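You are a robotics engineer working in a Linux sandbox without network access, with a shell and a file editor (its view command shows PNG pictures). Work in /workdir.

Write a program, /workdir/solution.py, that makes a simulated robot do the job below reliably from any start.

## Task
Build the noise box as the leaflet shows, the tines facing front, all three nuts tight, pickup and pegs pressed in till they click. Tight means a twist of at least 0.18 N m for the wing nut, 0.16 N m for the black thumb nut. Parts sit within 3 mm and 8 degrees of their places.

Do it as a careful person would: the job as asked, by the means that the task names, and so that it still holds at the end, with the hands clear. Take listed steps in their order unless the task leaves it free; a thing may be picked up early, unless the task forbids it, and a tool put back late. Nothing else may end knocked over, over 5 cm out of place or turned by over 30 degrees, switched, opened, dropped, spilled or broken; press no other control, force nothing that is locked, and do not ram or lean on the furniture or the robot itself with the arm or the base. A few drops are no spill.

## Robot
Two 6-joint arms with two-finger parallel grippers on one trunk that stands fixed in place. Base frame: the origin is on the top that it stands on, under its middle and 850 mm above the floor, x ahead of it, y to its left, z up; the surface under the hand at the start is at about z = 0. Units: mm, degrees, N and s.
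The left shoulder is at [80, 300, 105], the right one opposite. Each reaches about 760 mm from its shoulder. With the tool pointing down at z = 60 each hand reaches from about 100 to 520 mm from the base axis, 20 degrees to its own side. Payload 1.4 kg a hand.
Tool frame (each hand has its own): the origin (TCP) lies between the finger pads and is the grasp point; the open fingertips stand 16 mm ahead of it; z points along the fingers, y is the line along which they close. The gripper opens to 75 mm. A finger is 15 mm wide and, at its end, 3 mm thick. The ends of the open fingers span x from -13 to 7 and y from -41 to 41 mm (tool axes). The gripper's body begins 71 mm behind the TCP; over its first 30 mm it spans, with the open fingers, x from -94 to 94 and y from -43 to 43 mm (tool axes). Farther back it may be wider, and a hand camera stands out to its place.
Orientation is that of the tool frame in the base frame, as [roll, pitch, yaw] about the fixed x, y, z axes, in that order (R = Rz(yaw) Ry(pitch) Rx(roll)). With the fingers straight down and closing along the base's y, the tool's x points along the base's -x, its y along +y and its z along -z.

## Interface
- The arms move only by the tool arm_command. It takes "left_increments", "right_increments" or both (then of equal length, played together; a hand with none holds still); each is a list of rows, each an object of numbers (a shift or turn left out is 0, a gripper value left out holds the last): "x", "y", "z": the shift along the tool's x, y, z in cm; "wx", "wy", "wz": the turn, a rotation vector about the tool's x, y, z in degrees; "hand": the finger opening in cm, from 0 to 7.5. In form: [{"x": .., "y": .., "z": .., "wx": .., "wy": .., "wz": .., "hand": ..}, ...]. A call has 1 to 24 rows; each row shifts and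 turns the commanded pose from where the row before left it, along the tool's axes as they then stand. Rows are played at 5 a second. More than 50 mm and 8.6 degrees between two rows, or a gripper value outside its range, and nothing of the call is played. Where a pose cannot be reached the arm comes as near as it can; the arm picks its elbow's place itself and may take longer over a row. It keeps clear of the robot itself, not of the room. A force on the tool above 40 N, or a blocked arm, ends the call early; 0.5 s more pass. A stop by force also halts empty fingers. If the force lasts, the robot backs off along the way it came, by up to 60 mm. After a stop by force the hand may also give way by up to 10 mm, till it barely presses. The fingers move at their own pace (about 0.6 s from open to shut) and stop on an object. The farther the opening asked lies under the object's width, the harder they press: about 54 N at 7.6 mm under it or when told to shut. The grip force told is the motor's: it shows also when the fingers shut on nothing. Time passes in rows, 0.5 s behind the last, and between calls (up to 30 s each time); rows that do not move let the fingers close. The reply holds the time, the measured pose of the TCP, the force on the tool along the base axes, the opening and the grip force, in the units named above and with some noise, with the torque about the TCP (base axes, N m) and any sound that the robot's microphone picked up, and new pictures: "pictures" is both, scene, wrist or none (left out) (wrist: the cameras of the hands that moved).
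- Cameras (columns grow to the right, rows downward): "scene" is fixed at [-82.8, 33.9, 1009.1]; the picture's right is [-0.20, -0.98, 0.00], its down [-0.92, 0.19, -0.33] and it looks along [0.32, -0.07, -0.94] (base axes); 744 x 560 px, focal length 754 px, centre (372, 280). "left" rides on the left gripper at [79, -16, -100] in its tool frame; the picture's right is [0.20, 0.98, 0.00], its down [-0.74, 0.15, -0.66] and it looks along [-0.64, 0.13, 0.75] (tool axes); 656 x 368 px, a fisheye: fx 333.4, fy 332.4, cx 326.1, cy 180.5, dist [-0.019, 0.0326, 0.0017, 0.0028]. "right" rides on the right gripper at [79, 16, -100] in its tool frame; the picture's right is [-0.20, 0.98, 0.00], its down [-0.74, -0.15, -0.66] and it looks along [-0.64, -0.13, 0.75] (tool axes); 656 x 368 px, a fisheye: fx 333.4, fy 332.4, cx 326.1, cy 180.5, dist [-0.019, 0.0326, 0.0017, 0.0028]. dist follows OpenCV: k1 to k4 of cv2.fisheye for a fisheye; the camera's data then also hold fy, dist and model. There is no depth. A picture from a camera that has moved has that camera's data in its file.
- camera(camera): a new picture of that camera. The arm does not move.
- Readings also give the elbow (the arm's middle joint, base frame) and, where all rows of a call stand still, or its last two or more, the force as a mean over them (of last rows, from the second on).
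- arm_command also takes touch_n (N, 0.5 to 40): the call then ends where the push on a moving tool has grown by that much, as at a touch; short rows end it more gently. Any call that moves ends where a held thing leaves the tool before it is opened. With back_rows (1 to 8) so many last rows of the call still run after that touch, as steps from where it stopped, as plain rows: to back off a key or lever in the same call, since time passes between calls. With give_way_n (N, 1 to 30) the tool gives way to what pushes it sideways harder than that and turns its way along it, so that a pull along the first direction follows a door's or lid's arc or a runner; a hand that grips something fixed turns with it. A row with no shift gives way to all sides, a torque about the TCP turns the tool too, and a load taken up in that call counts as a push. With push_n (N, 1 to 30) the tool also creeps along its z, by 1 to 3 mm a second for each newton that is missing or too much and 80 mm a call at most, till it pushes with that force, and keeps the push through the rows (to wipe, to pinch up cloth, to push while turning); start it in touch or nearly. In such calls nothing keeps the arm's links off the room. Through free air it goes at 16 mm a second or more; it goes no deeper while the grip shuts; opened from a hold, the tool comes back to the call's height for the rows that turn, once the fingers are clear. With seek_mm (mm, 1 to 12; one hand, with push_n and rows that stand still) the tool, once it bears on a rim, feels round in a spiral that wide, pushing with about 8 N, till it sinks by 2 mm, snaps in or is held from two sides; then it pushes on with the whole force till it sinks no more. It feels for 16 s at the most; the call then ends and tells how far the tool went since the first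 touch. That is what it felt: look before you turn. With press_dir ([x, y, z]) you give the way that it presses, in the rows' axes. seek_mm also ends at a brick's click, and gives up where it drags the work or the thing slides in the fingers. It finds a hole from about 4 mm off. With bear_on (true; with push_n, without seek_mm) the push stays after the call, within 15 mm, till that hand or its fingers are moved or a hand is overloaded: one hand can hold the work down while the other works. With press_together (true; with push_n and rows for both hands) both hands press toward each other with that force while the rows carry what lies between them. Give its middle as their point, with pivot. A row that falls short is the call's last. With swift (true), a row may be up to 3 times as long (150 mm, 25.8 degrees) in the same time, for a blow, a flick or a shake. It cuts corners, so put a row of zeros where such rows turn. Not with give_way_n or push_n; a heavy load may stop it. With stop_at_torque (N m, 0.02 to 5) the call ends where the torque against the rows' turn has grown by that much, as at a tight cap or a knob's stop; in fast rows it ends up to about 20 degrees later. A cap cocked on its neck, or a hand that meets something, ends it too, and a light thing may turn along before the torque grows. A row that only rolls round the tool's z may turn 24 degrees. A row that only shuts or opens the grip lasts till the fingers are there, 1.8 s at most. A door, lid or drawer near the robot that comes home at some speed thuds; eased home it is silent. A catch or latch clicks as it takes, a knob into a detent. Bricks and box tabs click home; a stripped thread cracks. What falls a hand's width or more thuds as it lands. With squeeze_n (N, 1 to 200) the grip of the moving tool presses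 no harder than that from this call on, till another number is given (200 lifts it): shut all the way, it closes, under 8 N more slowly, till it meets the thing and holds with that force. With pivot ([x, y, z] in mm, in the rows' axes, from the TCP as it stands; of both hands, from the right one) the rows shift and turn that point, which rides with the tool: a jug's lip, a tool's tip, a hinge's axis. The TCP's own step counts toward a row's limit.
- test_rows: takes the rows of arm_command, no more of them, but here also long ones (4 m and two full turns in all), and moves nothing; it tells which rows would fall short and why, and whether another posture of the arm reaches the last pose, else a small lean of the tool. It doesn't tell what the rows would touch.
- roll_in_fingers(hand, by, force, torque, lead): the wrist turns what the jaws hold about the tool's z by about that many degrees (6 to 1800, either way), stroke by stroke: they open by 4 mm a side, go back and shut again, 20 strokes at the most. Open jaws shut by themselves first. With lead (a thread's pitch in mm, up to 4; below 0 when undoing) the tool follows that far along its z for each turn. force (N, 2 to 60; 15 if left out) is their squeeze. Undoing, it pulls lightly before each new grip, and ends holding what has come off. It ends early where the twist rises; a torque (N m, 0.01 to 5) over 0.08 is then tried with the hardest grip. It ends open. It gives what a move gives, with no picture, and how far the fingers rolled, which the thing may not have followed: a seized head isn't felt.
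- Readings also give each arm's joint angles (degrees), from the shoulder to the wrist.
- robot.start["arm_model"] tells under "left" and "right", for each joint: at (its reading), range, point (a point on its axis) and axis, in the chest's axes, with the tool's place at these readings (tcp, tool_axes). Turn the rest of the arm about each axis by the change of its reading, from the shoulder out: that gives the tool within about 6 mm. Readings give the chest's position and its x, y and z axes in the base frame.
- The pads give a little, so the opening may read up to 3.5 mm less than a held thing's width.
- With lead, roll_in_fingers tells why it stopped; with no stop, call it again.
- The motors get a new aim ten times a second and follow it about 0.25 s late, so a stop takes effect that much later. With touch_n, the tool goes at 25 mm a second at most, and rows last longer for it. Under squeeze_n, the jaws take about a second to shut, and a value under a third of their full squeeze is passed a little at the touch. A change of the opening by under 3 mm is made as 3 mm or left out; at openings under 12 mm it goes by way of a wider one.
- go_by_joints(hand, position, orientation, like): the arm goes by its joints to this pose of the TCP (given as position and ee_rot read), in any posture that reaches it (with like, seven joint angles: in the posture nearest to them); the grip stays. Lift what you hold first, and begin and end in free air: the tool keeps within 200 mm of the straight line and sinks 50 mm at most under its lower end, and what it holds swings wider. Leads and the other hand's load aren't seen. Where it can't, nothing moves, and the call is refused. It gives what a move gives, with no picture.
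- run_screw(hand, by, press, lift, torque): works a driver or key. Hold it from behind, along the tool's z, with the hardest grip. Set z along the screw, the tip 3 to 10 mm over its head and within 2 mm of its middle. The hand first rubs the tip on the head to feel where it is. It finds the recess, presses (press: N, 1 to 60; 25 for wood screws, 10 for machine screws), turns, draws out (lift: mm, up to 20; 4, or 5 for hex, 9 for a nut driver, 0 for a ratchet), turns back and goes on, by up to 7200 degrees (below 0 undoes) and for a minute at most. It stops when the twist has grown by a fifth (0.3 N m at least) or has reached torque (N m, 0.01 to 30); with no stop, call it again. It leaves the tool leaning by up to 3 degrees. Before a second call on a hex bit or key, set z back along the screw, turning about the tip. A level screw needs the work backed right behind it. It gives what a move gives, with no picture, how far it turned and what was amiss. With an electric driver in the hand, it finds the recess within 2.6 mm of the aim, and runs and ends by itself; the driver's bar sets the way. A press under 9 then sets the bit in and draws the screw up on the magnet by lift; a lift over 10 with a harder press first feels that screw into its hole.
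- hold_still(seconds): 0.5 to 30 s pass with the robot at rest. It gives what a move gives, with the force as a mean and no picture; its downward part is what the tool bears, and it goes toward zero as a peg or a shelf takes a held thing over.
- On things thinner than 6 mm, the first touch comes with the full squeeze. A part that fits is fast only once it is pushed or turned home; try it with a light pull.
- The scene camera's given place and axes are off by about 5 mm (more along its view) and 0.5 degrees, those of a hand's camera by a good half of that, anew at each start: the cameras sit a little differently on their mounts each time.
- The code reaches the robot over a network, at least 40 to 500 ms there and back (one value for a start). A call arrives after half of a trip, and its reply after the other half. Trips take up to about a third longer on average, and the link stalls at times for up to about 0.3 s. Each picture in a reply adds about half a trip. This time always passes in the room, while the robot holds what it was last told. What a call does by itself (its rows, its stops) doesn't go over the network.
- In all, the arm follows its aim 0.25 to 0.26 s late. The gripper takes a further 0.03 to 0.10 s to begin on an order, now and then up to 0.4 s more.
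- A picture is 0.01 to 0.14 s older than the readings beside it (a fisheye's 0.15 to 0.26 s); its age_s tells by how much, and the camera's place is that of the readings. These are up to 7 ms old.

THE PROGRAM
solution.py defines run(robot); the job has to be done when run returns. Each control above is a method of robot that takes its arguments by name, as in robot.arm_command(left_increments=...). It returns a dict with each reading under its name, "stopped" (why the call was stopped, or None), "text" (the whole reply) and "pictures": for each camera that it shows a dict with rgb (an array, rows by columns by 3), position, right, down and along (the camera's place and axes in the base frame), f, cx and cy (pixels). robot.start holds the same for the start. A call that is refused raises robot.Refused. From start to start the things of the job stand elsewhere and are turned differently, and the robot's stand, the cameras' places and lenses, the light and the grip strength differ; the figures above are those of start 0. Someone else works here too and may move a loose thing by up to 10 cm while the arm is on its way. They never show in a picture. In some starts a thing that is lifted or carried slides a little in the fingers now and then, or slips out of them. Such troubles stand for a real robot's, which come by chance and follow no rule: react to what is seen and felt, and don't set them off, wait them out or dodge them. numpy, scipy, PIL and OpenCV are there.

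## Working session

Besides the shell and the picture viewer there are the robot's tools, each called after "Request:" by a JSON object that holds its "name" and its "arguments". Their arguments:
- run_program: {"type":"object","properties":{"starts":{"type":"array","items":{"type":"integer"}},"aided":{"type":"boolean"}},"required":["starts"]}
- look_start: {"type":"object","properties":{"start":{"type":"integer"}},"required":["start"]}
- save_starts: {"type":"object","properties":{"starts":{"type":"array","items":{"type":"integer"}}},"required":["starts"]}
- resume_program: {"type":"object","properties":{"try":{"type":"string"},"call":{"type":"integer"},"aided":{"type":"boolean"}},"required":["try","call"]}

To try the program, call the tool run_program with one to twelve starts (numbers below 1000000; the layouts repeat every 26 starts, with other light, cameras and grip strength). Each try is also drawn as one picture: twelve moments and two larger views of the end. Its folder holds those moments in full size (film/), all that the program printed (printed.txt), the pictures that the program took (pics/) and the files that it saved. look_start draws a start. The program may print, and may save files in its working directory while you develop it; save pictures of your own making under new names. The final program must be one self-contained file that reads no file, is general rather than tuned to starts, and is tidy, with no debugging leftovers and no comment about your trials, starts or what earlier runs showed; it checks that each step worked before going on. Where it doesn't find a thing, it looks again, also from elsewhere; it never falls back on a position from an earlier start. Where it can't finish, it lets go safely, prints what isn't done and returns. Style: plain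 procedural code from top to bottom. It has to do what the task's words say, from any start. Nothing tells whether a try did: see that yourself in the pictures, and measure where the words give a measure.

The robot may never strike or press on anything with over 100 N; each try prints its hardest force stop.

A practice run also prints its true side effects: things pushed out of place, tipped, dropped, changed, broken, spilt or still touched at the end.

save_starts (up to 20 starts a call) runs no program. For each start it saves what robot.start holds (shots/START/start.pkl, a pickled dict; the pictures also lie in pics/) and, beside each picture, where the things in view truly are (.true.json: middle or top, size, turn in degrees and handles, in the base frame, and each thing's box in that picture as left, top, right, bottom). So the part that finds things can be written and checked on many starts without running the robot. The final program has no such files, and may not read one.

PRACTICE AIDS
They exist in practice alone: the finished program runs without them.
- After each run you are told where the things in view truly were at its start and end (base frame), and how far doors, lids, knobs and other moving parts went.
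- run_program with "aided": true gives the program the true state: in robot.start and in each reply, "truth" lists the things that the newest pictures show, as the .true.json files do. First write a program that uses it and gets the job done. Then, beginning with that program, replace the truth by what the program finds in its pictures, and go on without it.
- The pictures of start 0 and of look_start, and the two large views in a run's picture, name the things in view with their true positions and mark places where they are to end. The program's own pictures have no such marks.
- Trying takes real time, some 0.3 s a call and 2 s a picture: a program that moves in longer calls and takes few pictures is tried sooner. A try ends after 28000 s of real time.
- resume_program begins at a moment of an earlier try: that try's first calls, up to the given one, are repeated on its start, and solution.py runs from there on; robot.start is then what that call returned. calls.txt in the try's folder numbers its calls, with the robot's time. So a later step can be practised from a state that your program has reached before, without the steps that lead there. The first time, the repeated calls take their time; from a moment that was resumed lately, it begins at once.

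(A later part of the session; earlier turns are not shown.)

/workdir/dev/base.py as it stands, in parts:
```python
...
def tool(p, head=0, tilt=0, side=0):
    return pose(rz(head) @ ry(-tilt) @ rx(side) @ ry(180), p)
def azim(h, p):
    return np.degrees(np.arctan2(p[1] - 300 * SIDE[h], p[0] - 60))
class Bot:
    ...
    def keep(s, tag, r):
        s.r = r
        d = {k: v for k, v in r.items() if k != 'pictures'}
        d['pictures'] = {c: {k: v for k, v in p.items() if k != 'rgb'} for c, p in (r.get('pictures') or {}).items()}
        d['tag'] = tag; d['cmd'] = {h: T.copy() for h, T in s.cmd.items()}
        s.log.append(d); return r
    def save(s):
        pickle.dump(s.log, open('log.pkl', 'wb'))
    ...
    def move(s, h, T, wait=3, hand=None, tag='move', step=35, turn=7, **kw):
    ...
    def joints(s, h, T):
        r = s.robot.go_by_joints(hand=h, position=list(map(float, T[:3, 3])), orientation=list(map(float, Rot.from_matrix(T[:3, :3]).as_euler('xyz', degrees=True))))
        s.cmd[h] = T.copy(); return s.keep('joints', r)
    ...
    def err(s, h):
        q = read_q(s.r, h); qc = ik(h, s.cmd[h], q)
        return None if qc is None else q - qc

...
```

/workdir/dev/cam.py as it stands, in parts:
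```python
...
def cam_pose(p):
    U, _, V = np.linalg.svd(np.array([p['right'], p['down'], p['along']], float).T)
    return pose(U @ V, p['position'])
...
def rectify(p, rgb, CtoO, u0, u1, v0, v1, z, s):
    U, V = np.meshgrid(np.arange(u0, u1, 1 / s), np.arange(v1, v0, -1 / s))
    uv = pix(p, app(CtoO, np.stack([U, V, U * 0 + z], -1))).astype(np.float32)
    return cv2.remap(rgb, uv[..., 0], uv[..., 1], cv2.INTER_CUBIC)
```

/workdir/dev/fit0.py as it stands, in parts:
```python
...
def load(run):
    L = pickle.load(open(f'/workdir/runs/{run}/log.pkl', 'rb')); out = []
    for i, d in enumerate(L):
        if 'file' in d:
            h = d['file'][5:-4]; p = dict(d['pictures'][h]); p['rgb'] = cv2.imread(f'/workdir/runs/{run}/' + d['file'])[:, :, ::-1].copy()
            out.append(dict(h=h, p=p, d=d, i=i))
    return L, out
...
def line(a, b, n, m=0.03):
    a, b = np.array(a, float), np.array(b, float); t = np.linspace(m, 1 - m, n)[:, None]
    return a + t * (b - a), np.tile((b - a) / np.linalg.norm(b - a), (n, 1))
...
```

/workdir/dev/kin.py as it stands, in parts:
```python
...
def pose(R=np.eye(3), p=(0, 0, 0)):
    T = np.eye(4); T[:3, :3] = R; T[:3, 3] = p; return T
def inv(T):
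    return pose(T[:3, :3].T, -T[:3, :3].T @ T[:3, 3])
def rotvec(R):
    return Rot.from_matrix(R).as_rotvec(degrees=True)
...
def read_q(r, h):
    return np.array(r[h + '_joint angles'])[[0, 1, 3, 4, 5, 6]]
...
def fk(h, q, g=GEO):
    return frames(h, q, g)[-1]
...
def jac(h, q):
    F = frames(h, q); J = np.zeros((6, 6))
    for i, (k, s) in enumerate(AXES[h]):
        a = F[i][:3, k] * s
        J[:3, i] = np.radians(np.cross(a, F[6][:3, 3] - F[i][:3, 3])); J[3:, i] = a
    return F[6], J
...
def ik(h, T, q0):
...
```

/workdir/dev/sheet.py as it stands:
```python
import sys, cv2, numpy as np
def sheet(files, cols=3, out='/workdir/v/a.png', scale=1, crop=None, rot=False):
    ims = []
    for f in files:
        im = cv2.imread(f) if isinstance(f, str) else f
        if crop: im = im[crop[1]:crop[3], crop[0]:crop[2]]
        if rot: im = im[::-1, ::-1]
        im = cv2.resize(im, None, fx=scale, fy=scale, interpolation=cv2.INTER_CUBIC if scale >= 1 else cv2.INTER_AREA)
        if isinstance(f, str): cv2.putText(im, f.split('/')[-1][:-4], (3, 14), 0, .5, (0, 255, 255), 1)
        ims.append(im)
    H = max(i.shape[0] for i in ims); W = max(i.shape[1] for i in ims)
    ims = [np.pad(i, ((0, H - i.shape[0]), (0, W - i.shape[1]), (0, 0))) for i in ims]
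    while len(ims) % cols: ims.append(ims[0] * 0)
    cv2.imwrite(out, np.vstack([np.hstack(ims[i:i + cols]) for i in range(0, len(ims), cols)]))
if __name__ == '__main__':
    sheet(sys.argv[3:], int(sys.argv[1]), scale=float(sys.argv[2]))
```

View /workdir/v/a.png

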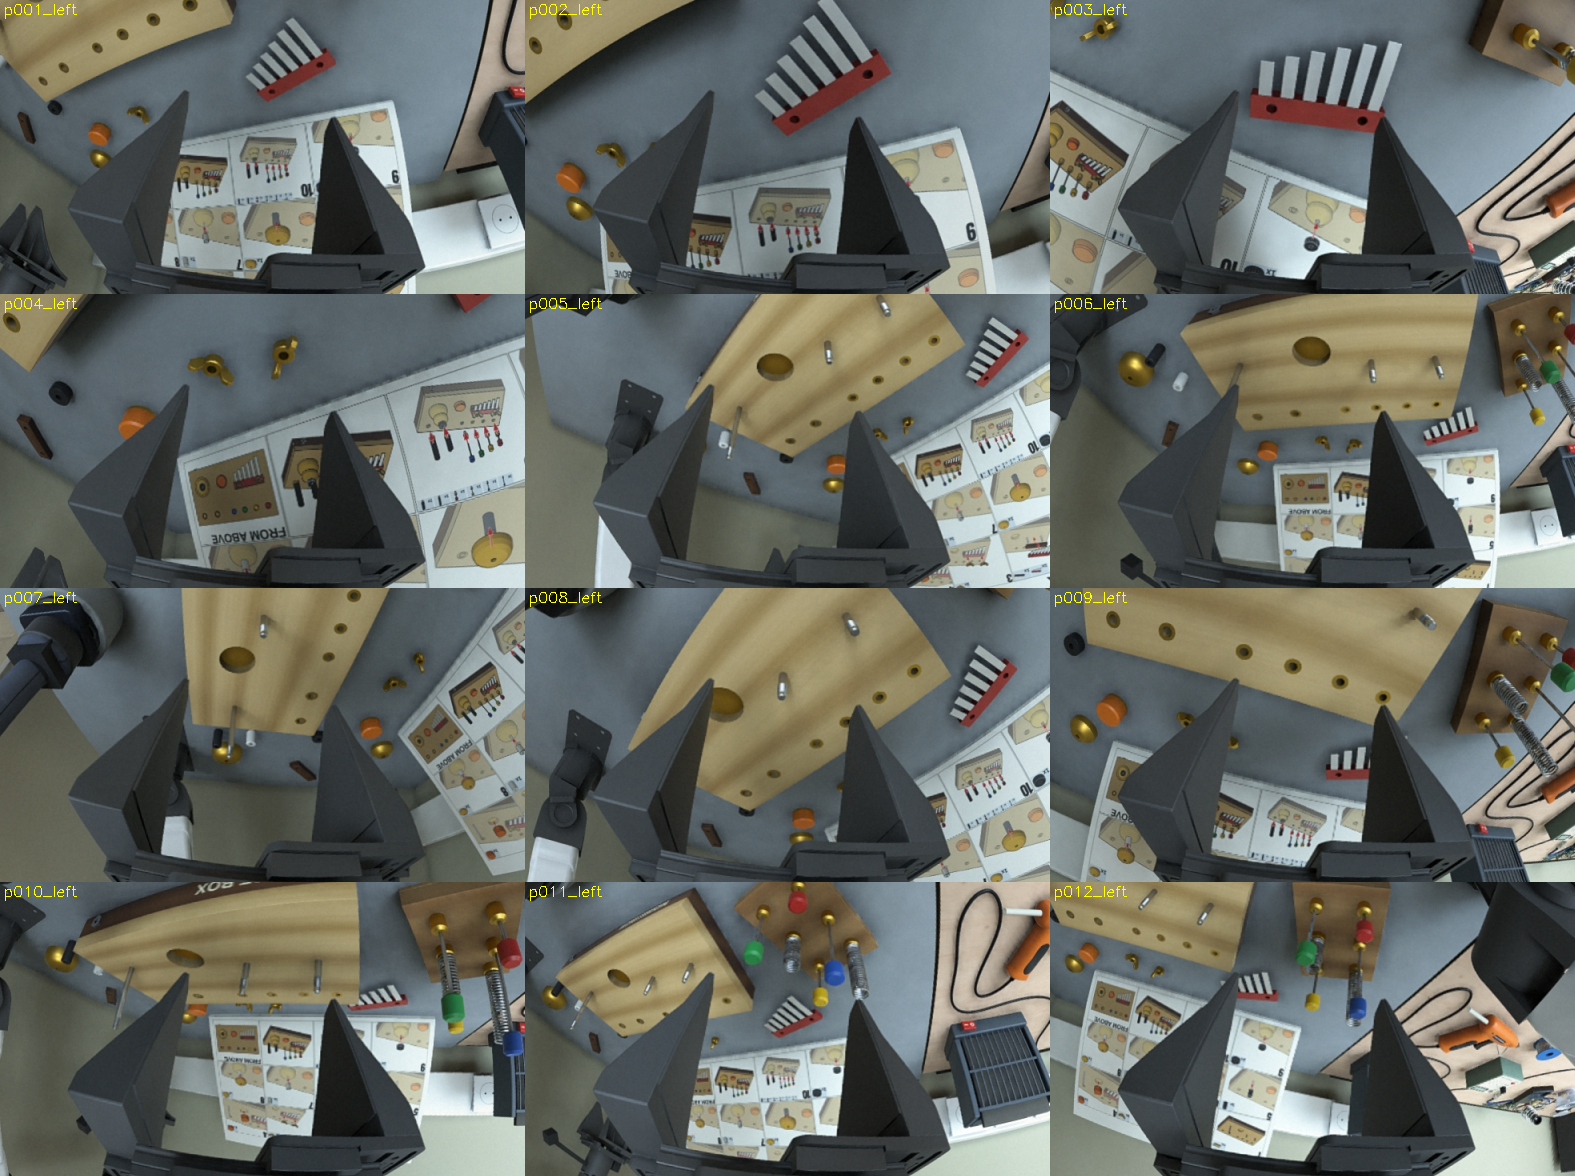

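View /workdir/start0/pics/000_scene.png

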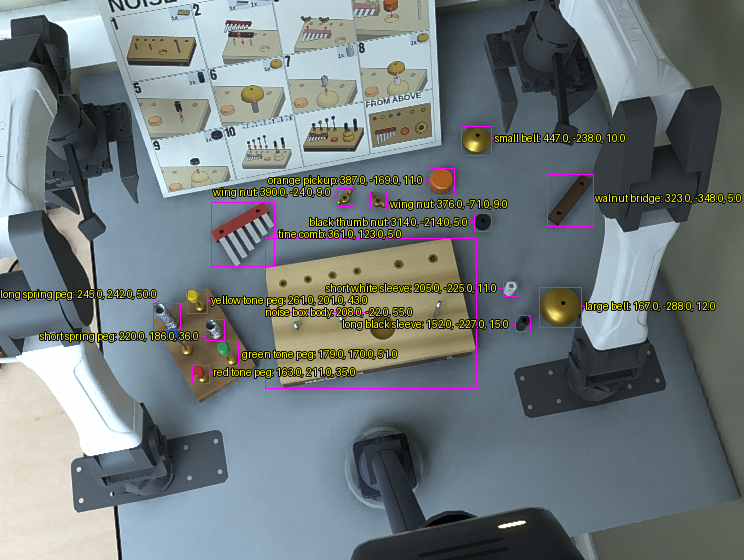

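```bash
cd /workdir; python3 dev/sheet.py 3 0.8 runs/006_start0/p0{14,15,16,17,18,19,20,21,22,23,24,25}_*.png; cat shots/0/pics/*scene.true.json | python3 -c "
import json,sys
for t in json.load(sys.stdin): print(t)" 2>/dev/null | head -30; ls shots/0 shots/0/pics
```

```text
time_s
things
shots/0:
pics
start.pkl

shots/0/pics:
000_left.json
000_left.png
000_left.true.json
000_right.json
000_right.png
000_right.true.json
000_scene.json
000_scene.png
000_scene.true.json
```

View /workdir/v/a.png

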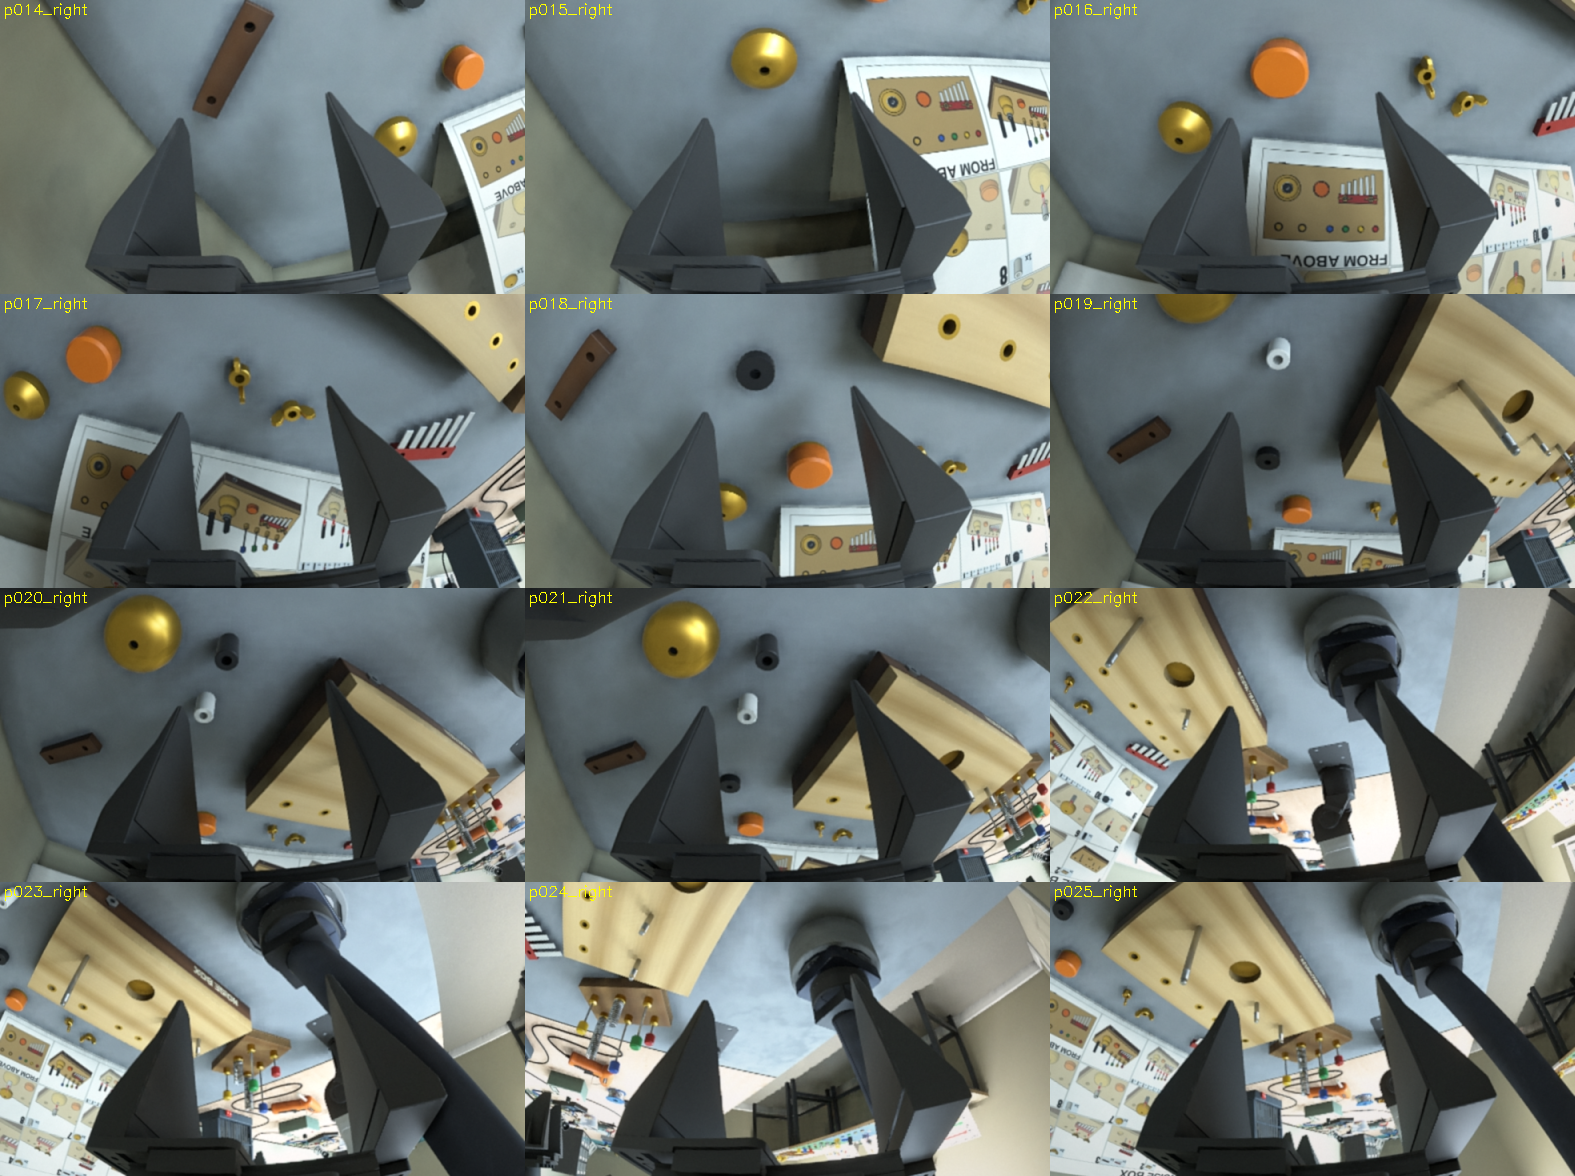

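```bash
cd /workdir; cat >> dev/base.py <<'EOF'

    def path(s, h, Ts, tag='path', extra=None, **kw):
        out = []; P = s.cmd[h]
        for Q in Ts:
            D = inv(P) @ Q; P = Q
            out.append(dict(zip(('x', 'y', 'z', 'wx', 'wy', 'wz'), map(float, np.r_[D[:3, 3] / 10, rotvec(D[:3, :3])]))))
        r = s.robot.arm_command(**{h + '_increments': out}, **kw)
        s.cmd[h] = P.copy(); s.keep(tag, r)
        if extra: s.log[-1].update(extra)
        if r['stopped'] or 'out of reach' in r['text']: print('STOPPED', r['stopped'], r['text'][:300])
        return r
EOF
cat > solution.py <<'EOF'
import sys; sys.path.insert(0, '/workdir/dev')
from base import *
def run(robot):
    b = Bot(robot); h = 'left'; rng = np.random.default_rng(0)
    b.joints(h, tool((360, 290, 165), 0, 12)); p = (300, 30, 130); T = tool(p, azim(h, p), 0); b.move(h, T, wait=8)
    q0 = ik(h, T, read_q(b.r, h))
    band = np.array([0.5, 1.3, -1.2, -1.2, 1.1, 0.9])
    for name, amp in (('a2_0', np.linspace(2, 0.3, 22)), ('a2_1', np.linspace(2, 1, 22)), ('a1.5', np.linspace(1.5, 0.8, 22)), ('short', np.linspace(2, 1, 8))):
        for k in range(8):
            q = q0 + rng.uniform(-.6, .6, 6) * abs(band)
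            seq = [fk(h, q + band * a * (-1) ** i) for i, a in enumerate(amp)] + [fk(h, q)] * 2
            try:
                t = b.r['time_s']; b.path(h, seq, name); e = b.err(h); t = b.r['time_s'] - t
                b.path(h, [fk(h, q)] * 6, name + 'w'); print(name, e, b.err(h), b.r[h + '_position'] - fk(h, q)[:3, 3], round(t, 1))
            except robot.Refused as ex: print(ex)
    for j in range(6):
        for a in (1.0, 1.5, 2, 2.5, 3, 4):
            o = []
            for s in (1, 1, 1, -1, -1, -1):
                q = read_q(b.r, h); b.path(h, [fk(h, q)], 'c'); q1 = read_q(b.r, h)
                d = np.zeros(6); d[j] = s * a * abs(band[j])
                try: b.path(h, [fk(h, q + d), fk(h, q), fk(h, q)], f'pulse{j}')
                except robot.Refused as ex: print(ex)
                o.append((read_q(b.r, h) - q1)[j])
            print('pulse', j, a, np.array(o))
    b.save()
EOF
```

```text
(no output)
```

Request:
{"name": "run_program", "arguments": {"starts": [5], "aided": true}}

```text
start 5: the program ran to its end; ended at 704 s after 498 calls; force stops 0; side effects: nb box is still touched; picture: runs/009_start5/film.png
truly, at the start (base frame, mm): noise box body middle [260.0, -25.0, 55.0], turned -90.0 degrees; walnut bridge middle [389.0, -339.0, 5.0], turned -77.0 degrees; tine comb middle [426.0, 91.0, 5.0], turned -65.0 degrees; long black sleeve middle [357.0, -197.0, 15.0], turned -126.0 degrees; large bell middle [162.0, -258.0, 12.0], turned -89.0 degrees; short white sleeve middle [394.0, -202.0, 11.0], turned -96.0 degrees; small bell middle [501.0, -238.0, 10.0], turned -74.0 degrees; wing nut middle [391.0, -5.0, 9.0], turned -30.0 degrees; wing nut middle [430.0, -99.0, 9.0], turned 39.0 degrees; orange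 pickup middle [430.0, -155.0, 11.0], turned -92.0 degrees; black thumb nut middle [280.0, -258.0, 5.0], turned -59.0 degrees; short spring peg middle [231.0, 157.0, 36.0], turned -79.0 degrees; long spring peg middle [266.0, 209.0, 50.0], turned -79.0 degrees; red tone peg middle [179.0, 192.0, 35.0], turned -79.0 degrees; yellow tone peg middle [274.0, 166.0, 43.0], turned -79.0 degrees; green tone peg middle [188.0, 149.0, 51.0], turned -79.0 degrees
truly, at the end (base frame, mm): noise box body middle [260.0, -25.0, 55.0], turned -90.0 degrees; walnut bridge middle [389.0, -339.0, 5.0], turned -77.0 degrees; tine comb middle [426.0, 91.0, 5.0], turned -65.0 degrees; long black sleeve middle [357.0, -197.0, 15.0], turned -126.0 degrees; large bell middle [162.0, -258.0, 12.0], turned -89.0 degrees; short white sleeve middle [394.0, -202.0, 11.0], turned -96.0 degrees; small bell middle [501.0, -238.0, 10.0], turned -74.0 degrees; wing nut middle [391.0, -5.0, 9.0], turned -30.0 degrees; wing nut middle [430.0, -99.0, 9.0], turned 39.0 degrees; orange pickup middle [430.0, -155.0, 11.0], turned -92.0 degrees; black thumb nut middle [280.0, -258.0, 5.0], turned -59.0 degrees; short spring peg middle [231.0, 157.0, 36.0], turned -79.0 degrees; long spring peg middle [266.0, 209.0, 50.0], turned -79.0 degrees; red tone peg middle [179.0, 192.0, 35.0], turned -79.0 degrees; yellow tone peg middle [274.0, 166.0, 43.0], turned -79.0 degrees; green tone peg middle [188.0, 149.0, 51.0], turned -79.0 degrees
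.25  0.19  0.84 -0.4  -0.12 -0.24] [-0.04  2.17 -4.54] 5.5
a1.5 [-0.14  0.49  0.46 -0.46 -0.16 -0.02] [-0.14  0.49  0.36 -0.46 -0.16 -0.02] [ 0.89 -0.32 -4.55] 5.5
short [-0.11 -0.36  0.29 -0.59  0.21 -0.26] [-0.11 -0.36  0.29 -0.59  0.21 -0.26] [1.66 0.04 0.2 ] 2.7
short [-0.17  0.49  0.34 -0.34  0.1  -0.22] [-0.17  0.49  0.34 -0.34  0.1  -0.22] [ 1.16  0.67 -4.61] 2.6
short [-0.23  0.67  0.41 -0.09 -0.04  0.08] [-0.23  0.67  0.41 -0.09 -0.04  0.08] [ 0.59  1.49 -5.81] 2.7
short [ 0.04 -0.46  0.64 -0.45  0.1  -0.09] [-0.06 -0.46  0.54 -0.45  0.1  -0.19] [0.13 0.68 0.36] 2.7
short [-0.1   0.27  0.46 -0.83  0.04  0.14] [-0.1   0.27  0.46 -0.83  0.04  0.14] [ 1.66 -1.3  -4.06] 2.7
short [ 0.01 -0.2   0.5  -0.58 -0.26 -0.17] [ 0.01 -0.2   0.5  -0.58 -0.26 -0.17] [ 0.27 -0.85 -1.2 ] 2.7
short [ 0.02  0.68  0.25 -0.37  0.02  0.16] [ 0.02  0.68  0.25 -0.37  0.02  0.16] [ 0.61 -0.58 -5.4 ] 2.8
short [-0.1  -0.36  1.15 -0.33  0.3  -0.23] [-0.1  -0.36  1.05 -0.33  0.3  -0.23] [-0.65  3.14 -2.27] 2.7
pulse 0 1.0 [0. 0. 0. 0. 0. 0.]
pulse 0 1.5 [ 0.   0.   0.   0.  -0.1 -0.1]
pulse 0 2 [ 0.   0.   0.  -0.2 -0.1  0. ]
pulse 0 2.5 [ 0.   0.   0.  -0.2 -0.1 -0.1]
pulse 0 3 [ 0.1  0.   0.1 -0.3 -0.1 -0.1]
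pulse 0 4 [ 0.5  0.4  0.3 -0.8 -0.5 -0.5]
pulse 1 1.0 [ 0.   0.   0.   0.   0.  -0.1]
pulse 1 1.5 [0.1 0.  0.  0.  0.  0. ]
pulse 1 2 [ 0.1  0.1  0.1 -0.1  0.  -0.1]
pulse 1 2.5 [ 0.6  0.4  0.3 -0.8 -0.7 -0.4]
pulse 1 3 [ 0.7  0.6  0.8 -0.9 -0.8 -1. ]
pulse 1 4 [ 1.6  1.4  1.6 -1.5 -1.5 -1.8]
pulse 2 1.0 [0.8 0.6 0.8 0.  0.  0. ]
pulse 2 1.5 [1.1 0.8 0.9 0.  0.  0. ]
pulse 2 2 [ 0.9  1.4  1.1  0.  -0.3 -0.1]
pulse 2 2.5 [ 1.1  1.1  0.8 -0.3 -0.8 -0.1]
pulse 2 3 [ 1.4  1.2  1.  -0.7 -0.8 -0.9]
pulse 2 4 [ 1.3  0.8  1.  -0.7 -0.7 -0.2]
pulse 3 1.0 [0. 0. 0. 0. 0. 0.]
pulse 3 1.5 [ 0.   0.   0.  -0.2  0.  -0.1]
pulse 3 2 [ 0.1  0.   0.1 -0.2 -0.2 -0.5]
pulse 3 2.5 [ 0.1  0.1  0.2 -0.6 -0.5 -0.6]
pulse 3 3 [ 0.5  0.5  0.4 -0.9 -0.9 -1.3]
pulse 3 4 [ 1.1  1.1  1.  -1.4 -1.4 -1.1]
pulse 4 1.0 [0. 0. 0. 0. 0. 0.]
pulse 4 1.5 [ 0.   0.1  0.1 -0.1  0.  -0.1]
pulse 4 2 [ 0.2  0.2  0.1 -0.3 -0.3 -0.3]
pulse 4 2.5 [ 0.3  0.4  0.3 -0.5 -0.3 -0.5]
pulse 4 3 [ 0.7  0.6  0.6 -0.8 -0.7 -0.6]
pulse 4 4 [ 1.1  1.   1.1 -1.2 -1.1 -0.8]
pulse 5 1.0 [ 0.   0.   0.   0.   0.  -0.1]
pulse 5 1.5 [ 0.1  0.   0.  -0.2 -0.1 -0.3]
pulse 5 2 [ 0.   0.1  0.1 -0.4 -0.2 -0.3]
pulse 5 2.5 [ 0.4  0.4  0.3 -0.5 -0.6 -0.6]
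pulse 5 3 [ 0.8  0.3  0.5 -0.8 -0.6 -0.7]
pulse 5 4 [ 0.6  0.7  0.5 -1.1 -0.9 -0.8]
```

```bash
cd /workdir; head -24 runs/009_start5/printed.txt | cut -c1-140; sed -n 1,12p runs/009_start5/calls.txt | cut -c1-200; python3 -c "
import pickle
L=pickle.load(open('runs/009_start5/log.pkl','rb'))
for i in (100,101,102): print(L[i]['text'])
"
```

```text
a2_0 [-0.05  0.34  0.8  -0.62  0.09  0.25] [-0.05  0.34  0.8  -0.62  0.09  0.25] [-0.01  0.16 -5.17] 5.5
a2_0 [-0.13 -0.17 -0.23 -0.35  0.18  0.14] [-0.13 -0.17 -0.23 -0.35  0.18  0.14] [ 2.07 -0.92  1.23] 5.5
a2_0 [-0.08  0.71  0.01  0.15  0.22 -0.04] [-0.08  0.71 -0.09  0.15  0.22 -0.04] [ 0.89  0.85 -3.9 ] 5.5
a2_0 [-0.05  0.1   0.32 -0.08  0.17 -0.06] [-0.05  0.1   0.32 -0.08  0.17 -0.06] [-0.12  0.97 -2.1 ] 5.5
a2_0 [-0.14  0.17  0.22 -0.51  0.16 -0.06] [-0.14  0.17  0.22 -0.41  0.16 -0.06] [ 1.94  0.09 -1.9 ] 5.5
a2_0 [-0.18  0.16  0.26 -0.14  0.17  0.  ] [-0.18  0.16  0.26 -0.14  0.17  0.  ] [ 1.17  1.32 -1.86] 5.5
a2_0 [ 0.04 -0.22  0.81  0.28  0.21 -0.11] [ 0.04 -0.22  0.71  0.28  0.21 -0.11] [-2.3   3.34 -1.2 ] 5.5
a2_0 [-0.12  0.64 -0.01 -0.48  0.16 -0.13] [-0.12  0.64 -0.01 -0.48  0.16 -0.13] [ 2.6  -0.54 -4.  ] 5.5
a2_1 [ 0.08 -0.13  0.52  0.05 -0.2  -0.02] [ 0.08 -0.13  0.52  0.05 -0.2  -0.02] [-2.23  0.98 -1.25] 5.5
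a2_1 [ 0.03  0.43  0.81 -0.55  0.26 -0.02] [ 0.03  0.43  0.81 -0.55  0.26 -0.02] [ 0.12  0.59 -5.92] 5.6
a2_1 [-0.11  0.25  0.53 -0.34  0.07 -0.09] [-0.11  0.25  0.53 -0.34  0.07 -0.09] [ 0.62  0.87 -4.02] 5.5
a2_1 [ 0.11 -0.41  0.53 -0.05 -0.07 -0.16] [ 0.11 -0.41  0.53 -0.05 -0.07 -0.16] [-1.48  0.94  0.47] 5.6
a2_1 [-0.13 -0.12  0.24 -0.51  0.04 -0.03] [-0.23 -0.12  0.24 -0.41  0.04 -0.03] [ 1.6   0.27 -0.59] 5.6
a2_1 [-0.24  0.55  0.87 -0.52  0.06 -0.21] [-0.24  0.45  0.87 -0.52  0.06 -0.21] [ 0.94  1.52 -6.14] 5.5
a2_1 [-0.02  0.12  0.33 -0.64  0.21  0.15] [-0.02  0.12  0.33 -0.64  0.21  0.05] [ 1.25 -0.74 -2.47] 5.6
a2_1 [-0.22 -0.25  0.44 -0.64 -0.14 -0.19] [-0.22 -0.25  0.44 -0.64 -0.14 -0.19] [ 1.44  0.03 -0.66] 5.5
a1.5 [ 0.04 -0.25  0.38 -0.49  0.43  0.09] [ 0.04 -0.25  0.38 -0.49  0.43  0.09] [ 1.03  0.1  -0.24] 5.5
a1.5 [-0.05 -0.18  0.67 -0.18  0.38 -0.37] [-0.05 -0.18  0.67 -0.18  0.38 -0.37] [ 0.18  2.46 -1.8 ] 5.5
a1.5 [0.11 0.12 0.37 0.16 0.11 0.02] [0.11 0.12 0.37 0.16 0.11 0.02] [-1.63  1.21 -1.83] 5.5
a1.5 [-0.22  0.36  0.32  0.1  -0.05 -0.03] [-0.22  0.36  0.32  0.1  -0.05 -0.03] [-0.01  1.68 -3.49] 5.6
a1.5 [ 0.03  0.49  0.37 -0.51  0.42 -0.22] [ 0.03  0.49  0.37 -0.51  0.42 -0.22] [ 1.55 -0.   -4.63] 5.5
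a1.5 [-0.2   0.71  0.88 -0.22 -0.01 -0.26] [-0.2   0.71  0.88 -0.22 -0.01 -0.26] [-0.17  2.11 -7.5 ] 5.5
a1.5 [-0.25  0.19  0.94 -0.4  -0.12 -0.24] [-0.25  0.19  0.84 -0.4  -0.12 -0.24] [-0.04  2.17 -4.54] 5.5
a1.5 [-0.14  0.49  0.46 -0.46 -0.16 -0.02] [-0.14  0.49  0.36 -0.46 -0.16 -0.02] [ 0.89 -0.32 -4.55] 5.5
1 1.1 s go_by_joints
2 5.0 s arm_command
3 10.5 s arm_command
4 12.4 s arm_command
5 17.9 s arm_command
6 19.9 s arm_command
7 25.4 s arm_command
8 27.4 s arm_command
9 32.9 s arm_command
10 34.8 s arm_command
11 40.3 s arm_command
12 42.2 s arm_command
time_s: 258.5
left_position: [301.1, 36.2, 123.0]
left_ee_rot: [180.0, -1.5, 132.2]
left_wrist_force: [-1.0, 0.2, 0.1]
left_wrist_torque: [0.0, 0.03, -0.01]
left_opening: 75.0
left_finger_force: 0.0
left_joint angles: [47.6, 31.3, 0.0, 65.3, 84.9, 90.0, -0.2]
left_elbow: [166.0, 184.0, 330.8]
right_position: [400.3, -292.1, 123.0]
right_ee_rot: [178.7, -0.1, 179.5]
right_wrist_force: [-0.3, 0.3, 0.7]
right_wrist_torque: [-0.01, 0.0, -0.04]
right_opening: 75.0
right_finger_force: 0.1
right_joint angles: [0.6, 25.4, 0.0, 73.9, 80.8, 88.7, 1.0]
right_elbow: [193.1, -299.1, 342.9]
left joints allow a turn about the tool's z of: [120.0, -120.0]
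chest position: [0.1, -0.0, 105.0]
chest axes: [[1.0, 0.0, 0.0], [0.0, 1.0, 0.0], [0.0, 0.0, 1.0]]
time_s: 259.4
left_position: [301.5, 36.7, 123.1]
left_ee_rot: [180.0, -1.5, 132.3]
left_wrist_force: [-0.4, 0.6, -1.2]
left_wrist_torque: [-0.01, -0.02, 0.0]
left_opening: 75.0
left_finger_force: 0.1
left_joint angles: [47.5, 31.3, 0.0, 65.3, 84.9, 90.0, -0.2]
left_elbow: [166.0, 184.0, 330.8]
right_position: [400.3, -292.1, 123.0]
right_ee_rot: [178.7, -0.1, 179.5]
right_wrist_force: [-0.6, -0.3, 0.4]
right_wrist_torque: [0.0, 0.02, 0.01]
right_opening: 75.0
right_finger_force: 0.0
right_joint angles: [0.6, 25.4, 0.0, 73.9, 80.8, 88.7, 1.0]
right_elbow: [193.1, -299.1, 342.9]
left joints allow a turn about the tool's z of: [120.0, -120.0]
chest position: [0.1, -0.0, 105.0]
chest axes: [[1.0, 0.0, 0.0], [0.0, 1.0, 0.0], [0.0, 0.0, 1.0]]
time_s: 260.7
left_position: [301.6, 36.6, 123.0]
left_ee_rot: [180.0, -1.4, 132.3]
left_wrist_force: [0.8, 0.0, 1.0]
left_wrist_torque: [0.01, 0.03, 0.0]
left_opening: 75.0
left_finger_force: 0.1
left_joint angles: [47.5, 31.3, 0.0, 65.3, 84.8, 90.0, -0.2]
left_elbow: [166.0, 184.0, 330.8]
right_position: [400.3, -292.1, 123.0]
right_ee_rot: [178.7, -0.1, 179.5]
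right_wrist_force: [0.2, 1.4, 0.1]
right_wrist_torque: [0.01, -0.01, 0.01]
right_opening: 75.0
right_finger_force: 0.0
right_joint angles: [0.6, 25.4, 0.0, 73.9, 80.8, 88.7, 1.0]
right_elbow: [193.1, -299.1, 342.9]
left joints allow a turn about the tool's z of: [120.0, -120.0]
chest position: [0.1, -0.0, 105.0]
chest axes: [[1.0, 0.0, 0.0], [0.0, 1.0, 0.0], [0.0, 0.0, 1.0]]
```

```bash
cd /workdir; cat > solution.py <<'EOF'
import sys; sys.path.insert(0, '/workdir/dev')
from base import *
def run(robot):
    b = Bot(robot); h = 'left'; rng = np.random.default_rng(0)
    def show(t):
        r = b.r; print(t, np.array(r[h + '_position']), np.array(r[h + '_ee_rot']), 'F', np.array(r[h + '_wrist_force']), np.array(r[h + '_wrist_torque']), 'e', b.err(h), r['stopped'], r['time_s'])
    b.joints(h, tool((370, 270, 100), 0, 0)); b.move(h, tool((370, 270, 50)), hand=0, wait=5); show('above')
    for z in (35, 25, 15, 5, -5, -15):
        b.move(h, tool((370, 270, z)), tag='press'); show(z)
    q0 = ik(h, b.cmd[h], read_q(b.r, h))
    for k in range(30):
        b.path(h, [fk(h, q0 + rng.uniform(-1, 1, 6) * [1.5, 1, 1, 2, 3, 3] * .8)] * 4, 'press')
    show('end')
    b.move(h, tool((370, 270, 45))); show('up')
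    r = b.keep('touch', robot.arm_command(left_increments=[{'z': 1}] * 5, touch_n=4)); show('touch'); print(r['text'][:200], r['text'][-300:])
    for n in (5, 10, 20, 30):
        r = b.keep('push', robot.arm_command(left_increments=[{'z': 0}] * 10, push_n=n)); show(f'push{n}'); print([l for l in r['text'].split('\n') if not l.startswith(('left_', 'right_', 'chest'))])
        r = b.keep('push', robot.arm_command(left_increments=[{'z': 0}] * 4)); show('  after')
    b.joints(h, tool((370, 270, 100), 0, 0))
    b.save()
EOF
```

```text
(no output)
```

Request:
{"name": "run_program", "arguments": {"starts": [5], "aided": true}}

```text
start 5: the program ran to its end; ended at 81 s after 49 calls; force stops 0; side effects: none; picture: runs/010_start5/film.png
truly, at the start (base frame, mm): noise box body middle [260.0, -25.0, 55.0], turned -90.0 degrees; walnut bridge middle [389.0, -339.0, 5.0], turned -77.0 degrees; tine comb middle [426.0, 91.0, 5.0], turned -65.0 degrees; long black sleeve middle [357.0, -197.0, 15.0], turned -126.0 degrees; large bell middle [162.0, -258.0, 12.0], turned -89.0 degrees; short white sleeve middle [394.0, -202.0, 11.0], turned -96.0 degrees; small bell middle [501.0, -238.0, 10.0], turned -74.0 degrees; wing nut middle [391.0, -5.0, 9.0], turned -30.0 degrees; wing nut middle [430.0, -99.0, 9.0], turned 39.0 degrees; orange pickup middle [430.0, -155.0, 11.0], turned -92.0 degrees; black thumb nut middle [280.0, -258.0, 5.0], turned -59.0 degrees; short spring peg middle [231.0, 157.0, 36.0], turned -79.0 degrees; long spring peg middle [266.0, 209.0, 50.0], turned -79.0 degrees; red tone peg middle [179.0, 192.0, 35.0], turned -79.0 degrees; yellow tone peg middle [274.0, 166.0, 43.0], turned -79.0 degrees; green tone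 peg middle [188.0, 149.0, 51.0], turned -79.0 degrees
truly, at the end (base frame, mm): noise box body middle [260.0, -25.0, 55.0], turned -90.0 degrees; walnut bridge middle [389.0, -339.0, 5.0], turned -77.0 degrees; tine comb middle [426.0, 91.0, 5.0], turned -65.0 degrees; long black sleeve middle [357.0, -197.0, 15.0], turned -126.0 degrees; large bell middle [162.0, -258.0, 12.0], turned -89.0 degrees; short white sleeve middle [394.0, -202.0, 11.0], turned -96.0 degrees; small bell middle [501.0, -238.0, 10.0], turned -74.0 degrees; wing nut middle [391.0, -5.0, 9.0], turned -30.0 degrees; wing nut middle [430.0, -99.0, 9.0], turned 39.0 degrees; orange pickup middle [430.0, -155.0, 11.0], turned -92.0 degrees; black thumb nut middle [280.0, -258.0, 5.0], turned -59.0 degrees; short spring peg middle [231.0, 157.0, 36.0], turned -79.0 degrees; long spring peg middle [266.0, 209.0, 50.0], turned -79.0 degrees; red tone peg middle [179.0, 192.0, 35.0], turned -79.0 degrees; yellow tone peg middle [274.0, 166.0, 43.0], turned -79.0 degrees; green tone peg middle [188.0, 149.0, 51.0], turned -79.0 degrees
.95 -3.04  5.7  -0.9  -0.34] None 12.2
end [369.1 268.8  14.2] [179.6   0.8 179.6] F [ 0.4 -0.1 18.1] [-0.05  0.14 -0.08] e [-0.36 -4.05 -2.61  3.63 -1.54 -1.04] None 57.8
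up [369.2 269.7  36. ] [179.7  -0.7 179.9] F [-0.1 -0.3 -1.6] [-0.01 -0.05  0.01] e [ 0.16  1.07  0.72 -1.09  0.3   0.06] None 59.5
touch [370.5 269.2  15.7] [179.7   0.2 179.8] F [-0.2  0.5  2.5] [0. 0. 0.] e [ 0.26  1.97  4.32 -6.39  0.3   0.06] stopped in row 5 (left hand): the force on the tool changed by as much as was asked; the commanded pose now lies on the row's line, as far along as the tool got 62.3
time_s: 62.3
left_position: [370.5, 269.2, 15.7]
left_ee_rot: [179.7, 0.2, 179.8]
left_wrist_force: [-0.2, 0.5, 2.5]
left_wrist_torque: [0.0, 0.0, 0.0]
left_opening: 0.0
left_finger_force: 40.4
left_j n about the tool's z of: [130.0, -120.0]
chest position: [0.1, -0.0, 105.0]
chest axes: [[1.0, 0.0, 0.0], [0.0, 1.0, 0.0], [0.0, 0.0, 1.0]]
stopped in row 5 (left hand): the force on the tool changed by as much as was asked; the commanded pose now lies on the row's line, as far along as the tool got
push5 [370.6 269.5  15.3] [179.7   0.3 179.9] F [ 2.9 -0.2  6.5] [0.01 0.06 0.01] e [ 0.16  1.97  4.32 -6.59  0.3   0.06] None 65.0
['time_s: 65.0', "left joints allow a turn about the tool's z of: [130.0, -120.0]"]
  after [370.6 269.5  15.3] [179.7   0.3 179.9] F [ 0.5 -0.8  7.3] [0.01 0.04 0.01] e [ 0.16  1.97  4.32 -6.59  0.3   0.06] None 66.5
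push10 [370.6 269.7  14.8] [179.7   0.3 179.9] F [ 1.5 -0.9 11.2] [ 0.02  0.12 -0.01] e [ 0.16  1.97  4.42 -6.69  0.3   0.06] None 69.2
['time_s: 69.2', "left joints allow a turn about the tool's z of: [130.0, -120.0]"]
  after [370.6 269.7  14.8] [179.7   0.3 179.9] F [ 2.1 -1.1 10.7] [0.02 0.12 0.01] e [ 0.16  1.97  4.42 -6.69  0.3   0.06] None 70.7
push20 [370.5 269.6  14.1] [179.8   0.7 179.9] F [ 1.9 -0.4 21. ] [0.01 0.18 0.03] e [ 0.16  1.57  5.02 -7.39  0.3   0.06] None 73.5
['time_s: 73.5', "left joints allow a turn about the tool's z of: [130.0, -120.0]"]
  after [370.5 269.6  14.1] [179.8   0.7 179.9] F [ 0.7 -0.2 19.4] [0.01 0.15 0.01] e [ 0.16  1.57  5.02 -7.39  0.3   0.06] None 75.0
push30 [368.4 270.1  12.2] [179.8   0.6 179.9] F [ 0.1 -0.7 29.7] [ 0.03  0.21 -0.01] e [ 0.16  1.47  5.72 -7.79  0.3   0.06] None 77.7
['time_s: 77.7', "left joints allow a turn about the tool's z of: [130.0, -120.0]"]
  after [368.4 270.1  12.2] [179.8   0.6 179.9] F [ 0.6 -0.3 29.4] [ 0.    0.22 -0.04] e [ 0.16  1.47  5.72 -7.79  0.3   0.06] None 79.2
```

```bash
cd /workdir; cat > dev/k1.py <<'EOF'
from base import *
import glob
L = pickle.load(open(sorted(glob.glob('/workdir/runs/010*'))[0] + '/log.pkl', 'rb')); h = 'left'
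E = []; Tau = []
for d in L:
    if d['tag'] == 'press':
        q = read_q(d, h); qc = ik(h, d['cmd'][h], q); F, J = jac(h, q)
        w = np.r_[d.get(h + '_mean force', d[h + '_wrist_force']), d[h + '_wrist_torque']]
        Jr = np.vstack([np.degrees(J[:3]) / 1000, J[3:]])
        E.append(qc - q); Tau.append(-Jr.T @ w)
E = np.array(E); Tau = np.array(Tau)
for j in range(6):
    A = np.c_[np.radians(E[:, j]), np.ones(len(E))]; c = np.linalg.lstsq(A, Tau[:, j], rcond=None)[0]
    print(j, c, np.std(A @ c - Tau[:, j]), E[:, j].min(), E[:, j].max())
print(np.c_[E, Tau][:14])
EOF
cd dev; python3 k1.py
```

```text
0 [21.99 -0.03] 0.20185958650060587 -0.9543628003460856 0.9091237960457441
1 [82.58 -0.2 ] 0.7278079434720349 0.9411898540212178 4.310706078252288
2 [95.75 -0.67] 0.4197173146513721 0.7945607273231872 3.0443200724510575
3 [8.9  0.01] 0.2559435787633839 -7.245932450341485 -1.1413073581131599
4 [5.08 0.03] 0.14475762985240115 -1.6483233644275828 1.8383229385054705
5 [ 5.5  -0.01] 0.032768038092768466 -1.6792393211652987 1.5128834913162565
[[ 0.24  0.95  0.79 -1.14  1.    0.34  0.13  0.18  0.13 -0.05 -0.1   0.04]
 [ 0.24  0.94  1.12 -1.36  1.    0.34  0.18  0.29  0.29  0.01 -0.05  0.03]
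 [ 0.24  1.11  0.95 -1.36  1.    0.34  0.04  0.14 -0.02 -0.2  -0.02  0.03]
 [ 0.24  1.15  0.9  -1.76  1.    0.34  0.04  1.01  0.71 -0.17  0.04  0.  ]
 [ 0.24  1.97  1.97 -3.73  0.9   0.34  0.1   3.13  2.27 -0.35  0.02  0.  ]
 [ 0.24  2.95  3.04 -5.7   0.9   0.34  0.13  5.28  3.93 -0.46  0.05  0.03]
 [ 0.47  2.59  2.31 -7.25  1.8   0.83 -0.15  4.81  2.86 -1.1   0.17  0.08]
 [ 0.2   3.52  2.81 -4.11  1.82 -1.44 -0.4   5.55  4.31 -0.34  0.37 -0.21]
 [ 0.4   2.81  2.71 -6.04  1.64  0.74 -0.04  5.07  3.68 -0.58  0.1   0.05]
 [-0.54  3.43  1.59 -6.2   0.72  1.15 -0.13  4.78  2.65 -1.23  0.12  0.06]
 [ 0.02  3.37  3.04 -3.56  0.79  1.07  0.12  5.43  4.26 -0.28 -0.01  0.14]
 [ 0.1   3.38  1.76 -4.29  0.12 -0.47  0.14  4.6   2.76 -0.97 -0.01 -0.  ]
 [-0.09  4.18  2.94 -5.45  0.34 -0.41 -0.18  5.49  3.84 -0.73  0.17 -0.05]
 [ 0.07  3.3   2.17 -3.75 -1.11  0.94  0.04  5.11  3.59 -0.61  0.    0.06]]
```

```bash
cd /workdir; python3 dev/sheet.py 4 0.66 shots/{1,2,3,4,6,8,9,10,13,16,19,22}/pics/000_scene.png
```

```text
(no output)
```

View /workdir/v/a.png

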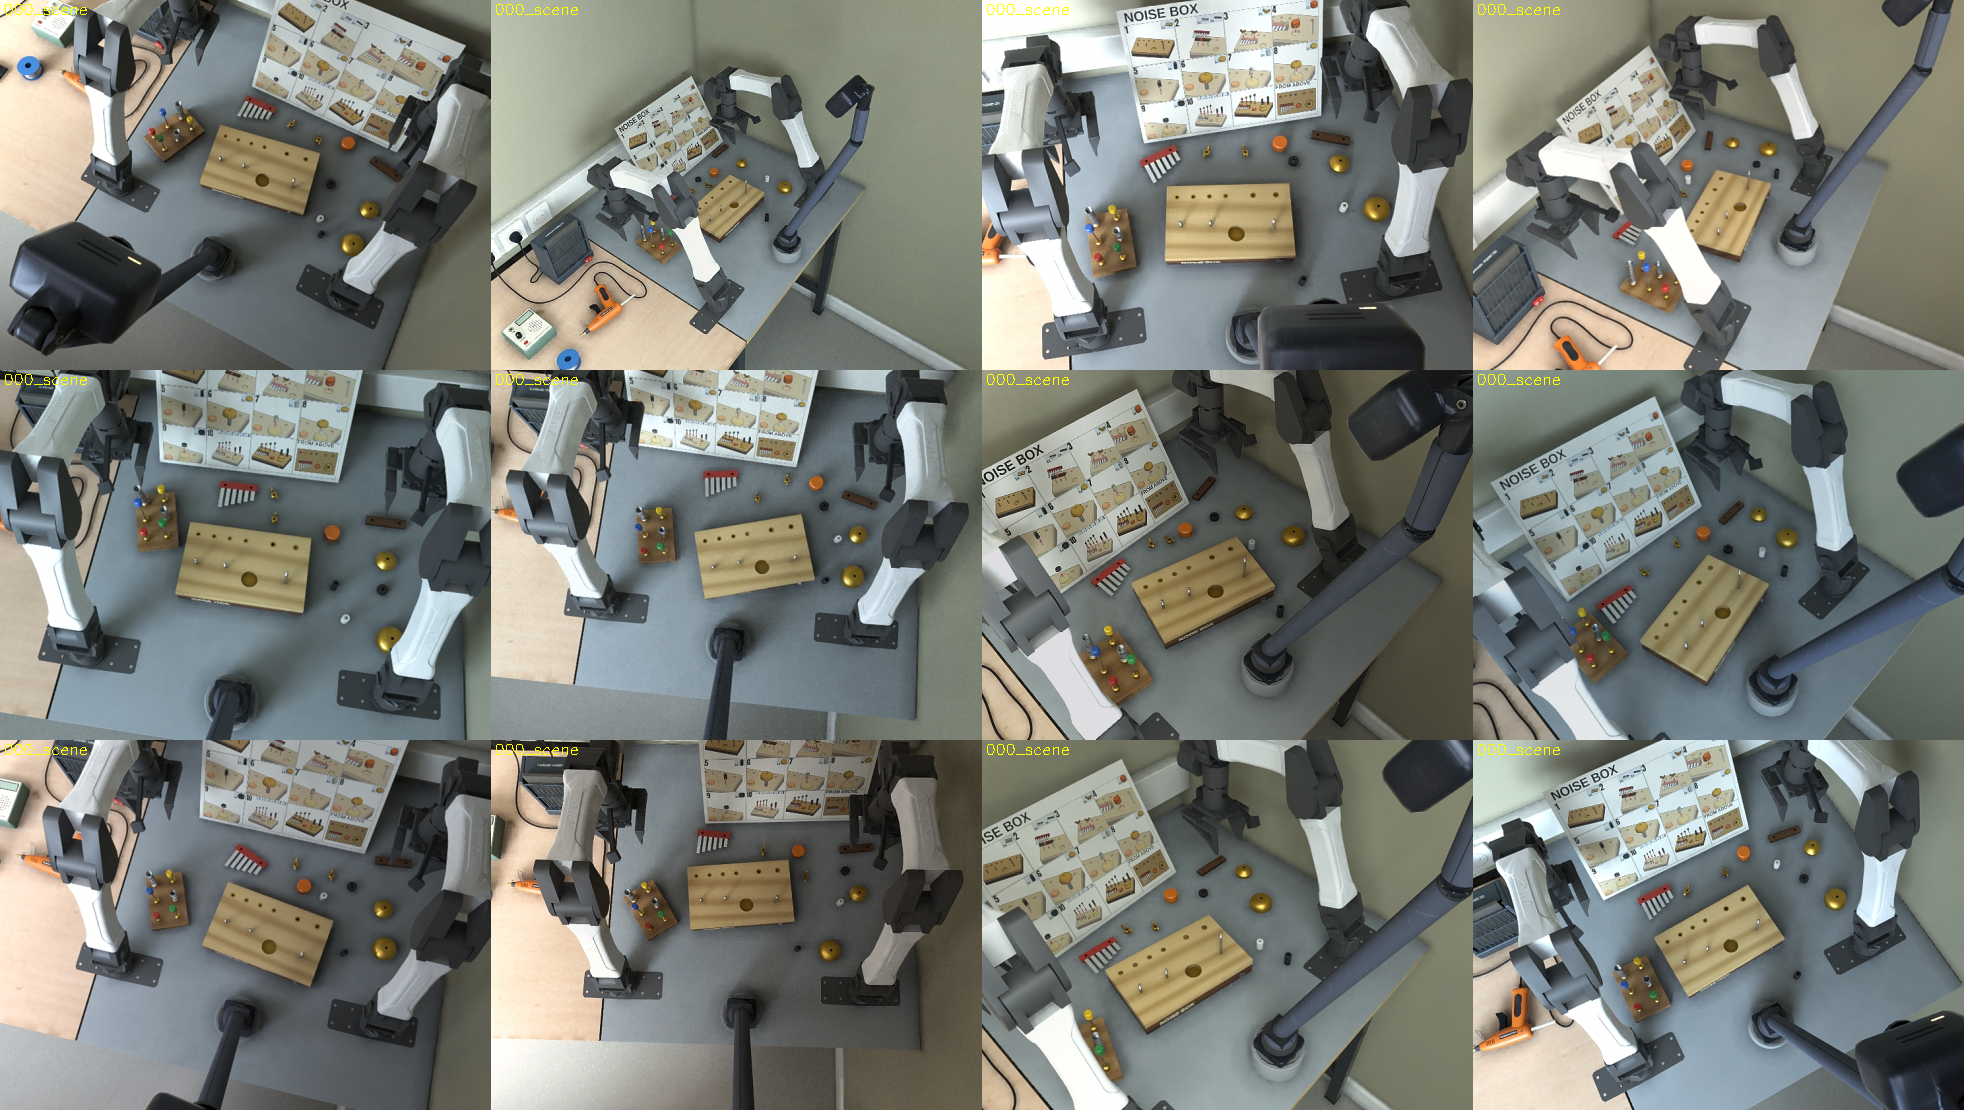

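```bash
cd /workdir/dev; cat > r1.py <<'EOF'
from fit0 import *
from sheet import sheet
ims = []
for s in (0, 1, 2, 3, 6, 8, 9, 10, 13, 16, 19, 22):
    d = pickle.load(open(f'../shots/{s}/start.pkl', 'rb')); p = d['pictures']['scene']
    C = inv(cam_pose(p)) @ pose(rz(-90))
    im = rectify(p, p['rgb'], C, -400, 600, -150, 800, 0, .5)[:, :, ::-1].copy()
    for u in range(-400, 600, 100): cv2.line(im, ((u + 400) // 2, 0), ((u + 400) // 2, 500), (0, 0, 255) if u == 0 else (0, 160, 0))
    for v in range(-100, 800, 100): cv2.line(im, (0, (800 - v) // 2), (500, (800 - v) // 2), (0, 0, 255) if v == 0 else (0, 160, 0))
    cv2.putText(im, str(s), (3, 14), 0, .5, (0, 255, 255), 1); ims.append(im)
sheet(ims, 4, scale=.95)
EOF
python3 r1.py
```

```text
(no output)
```

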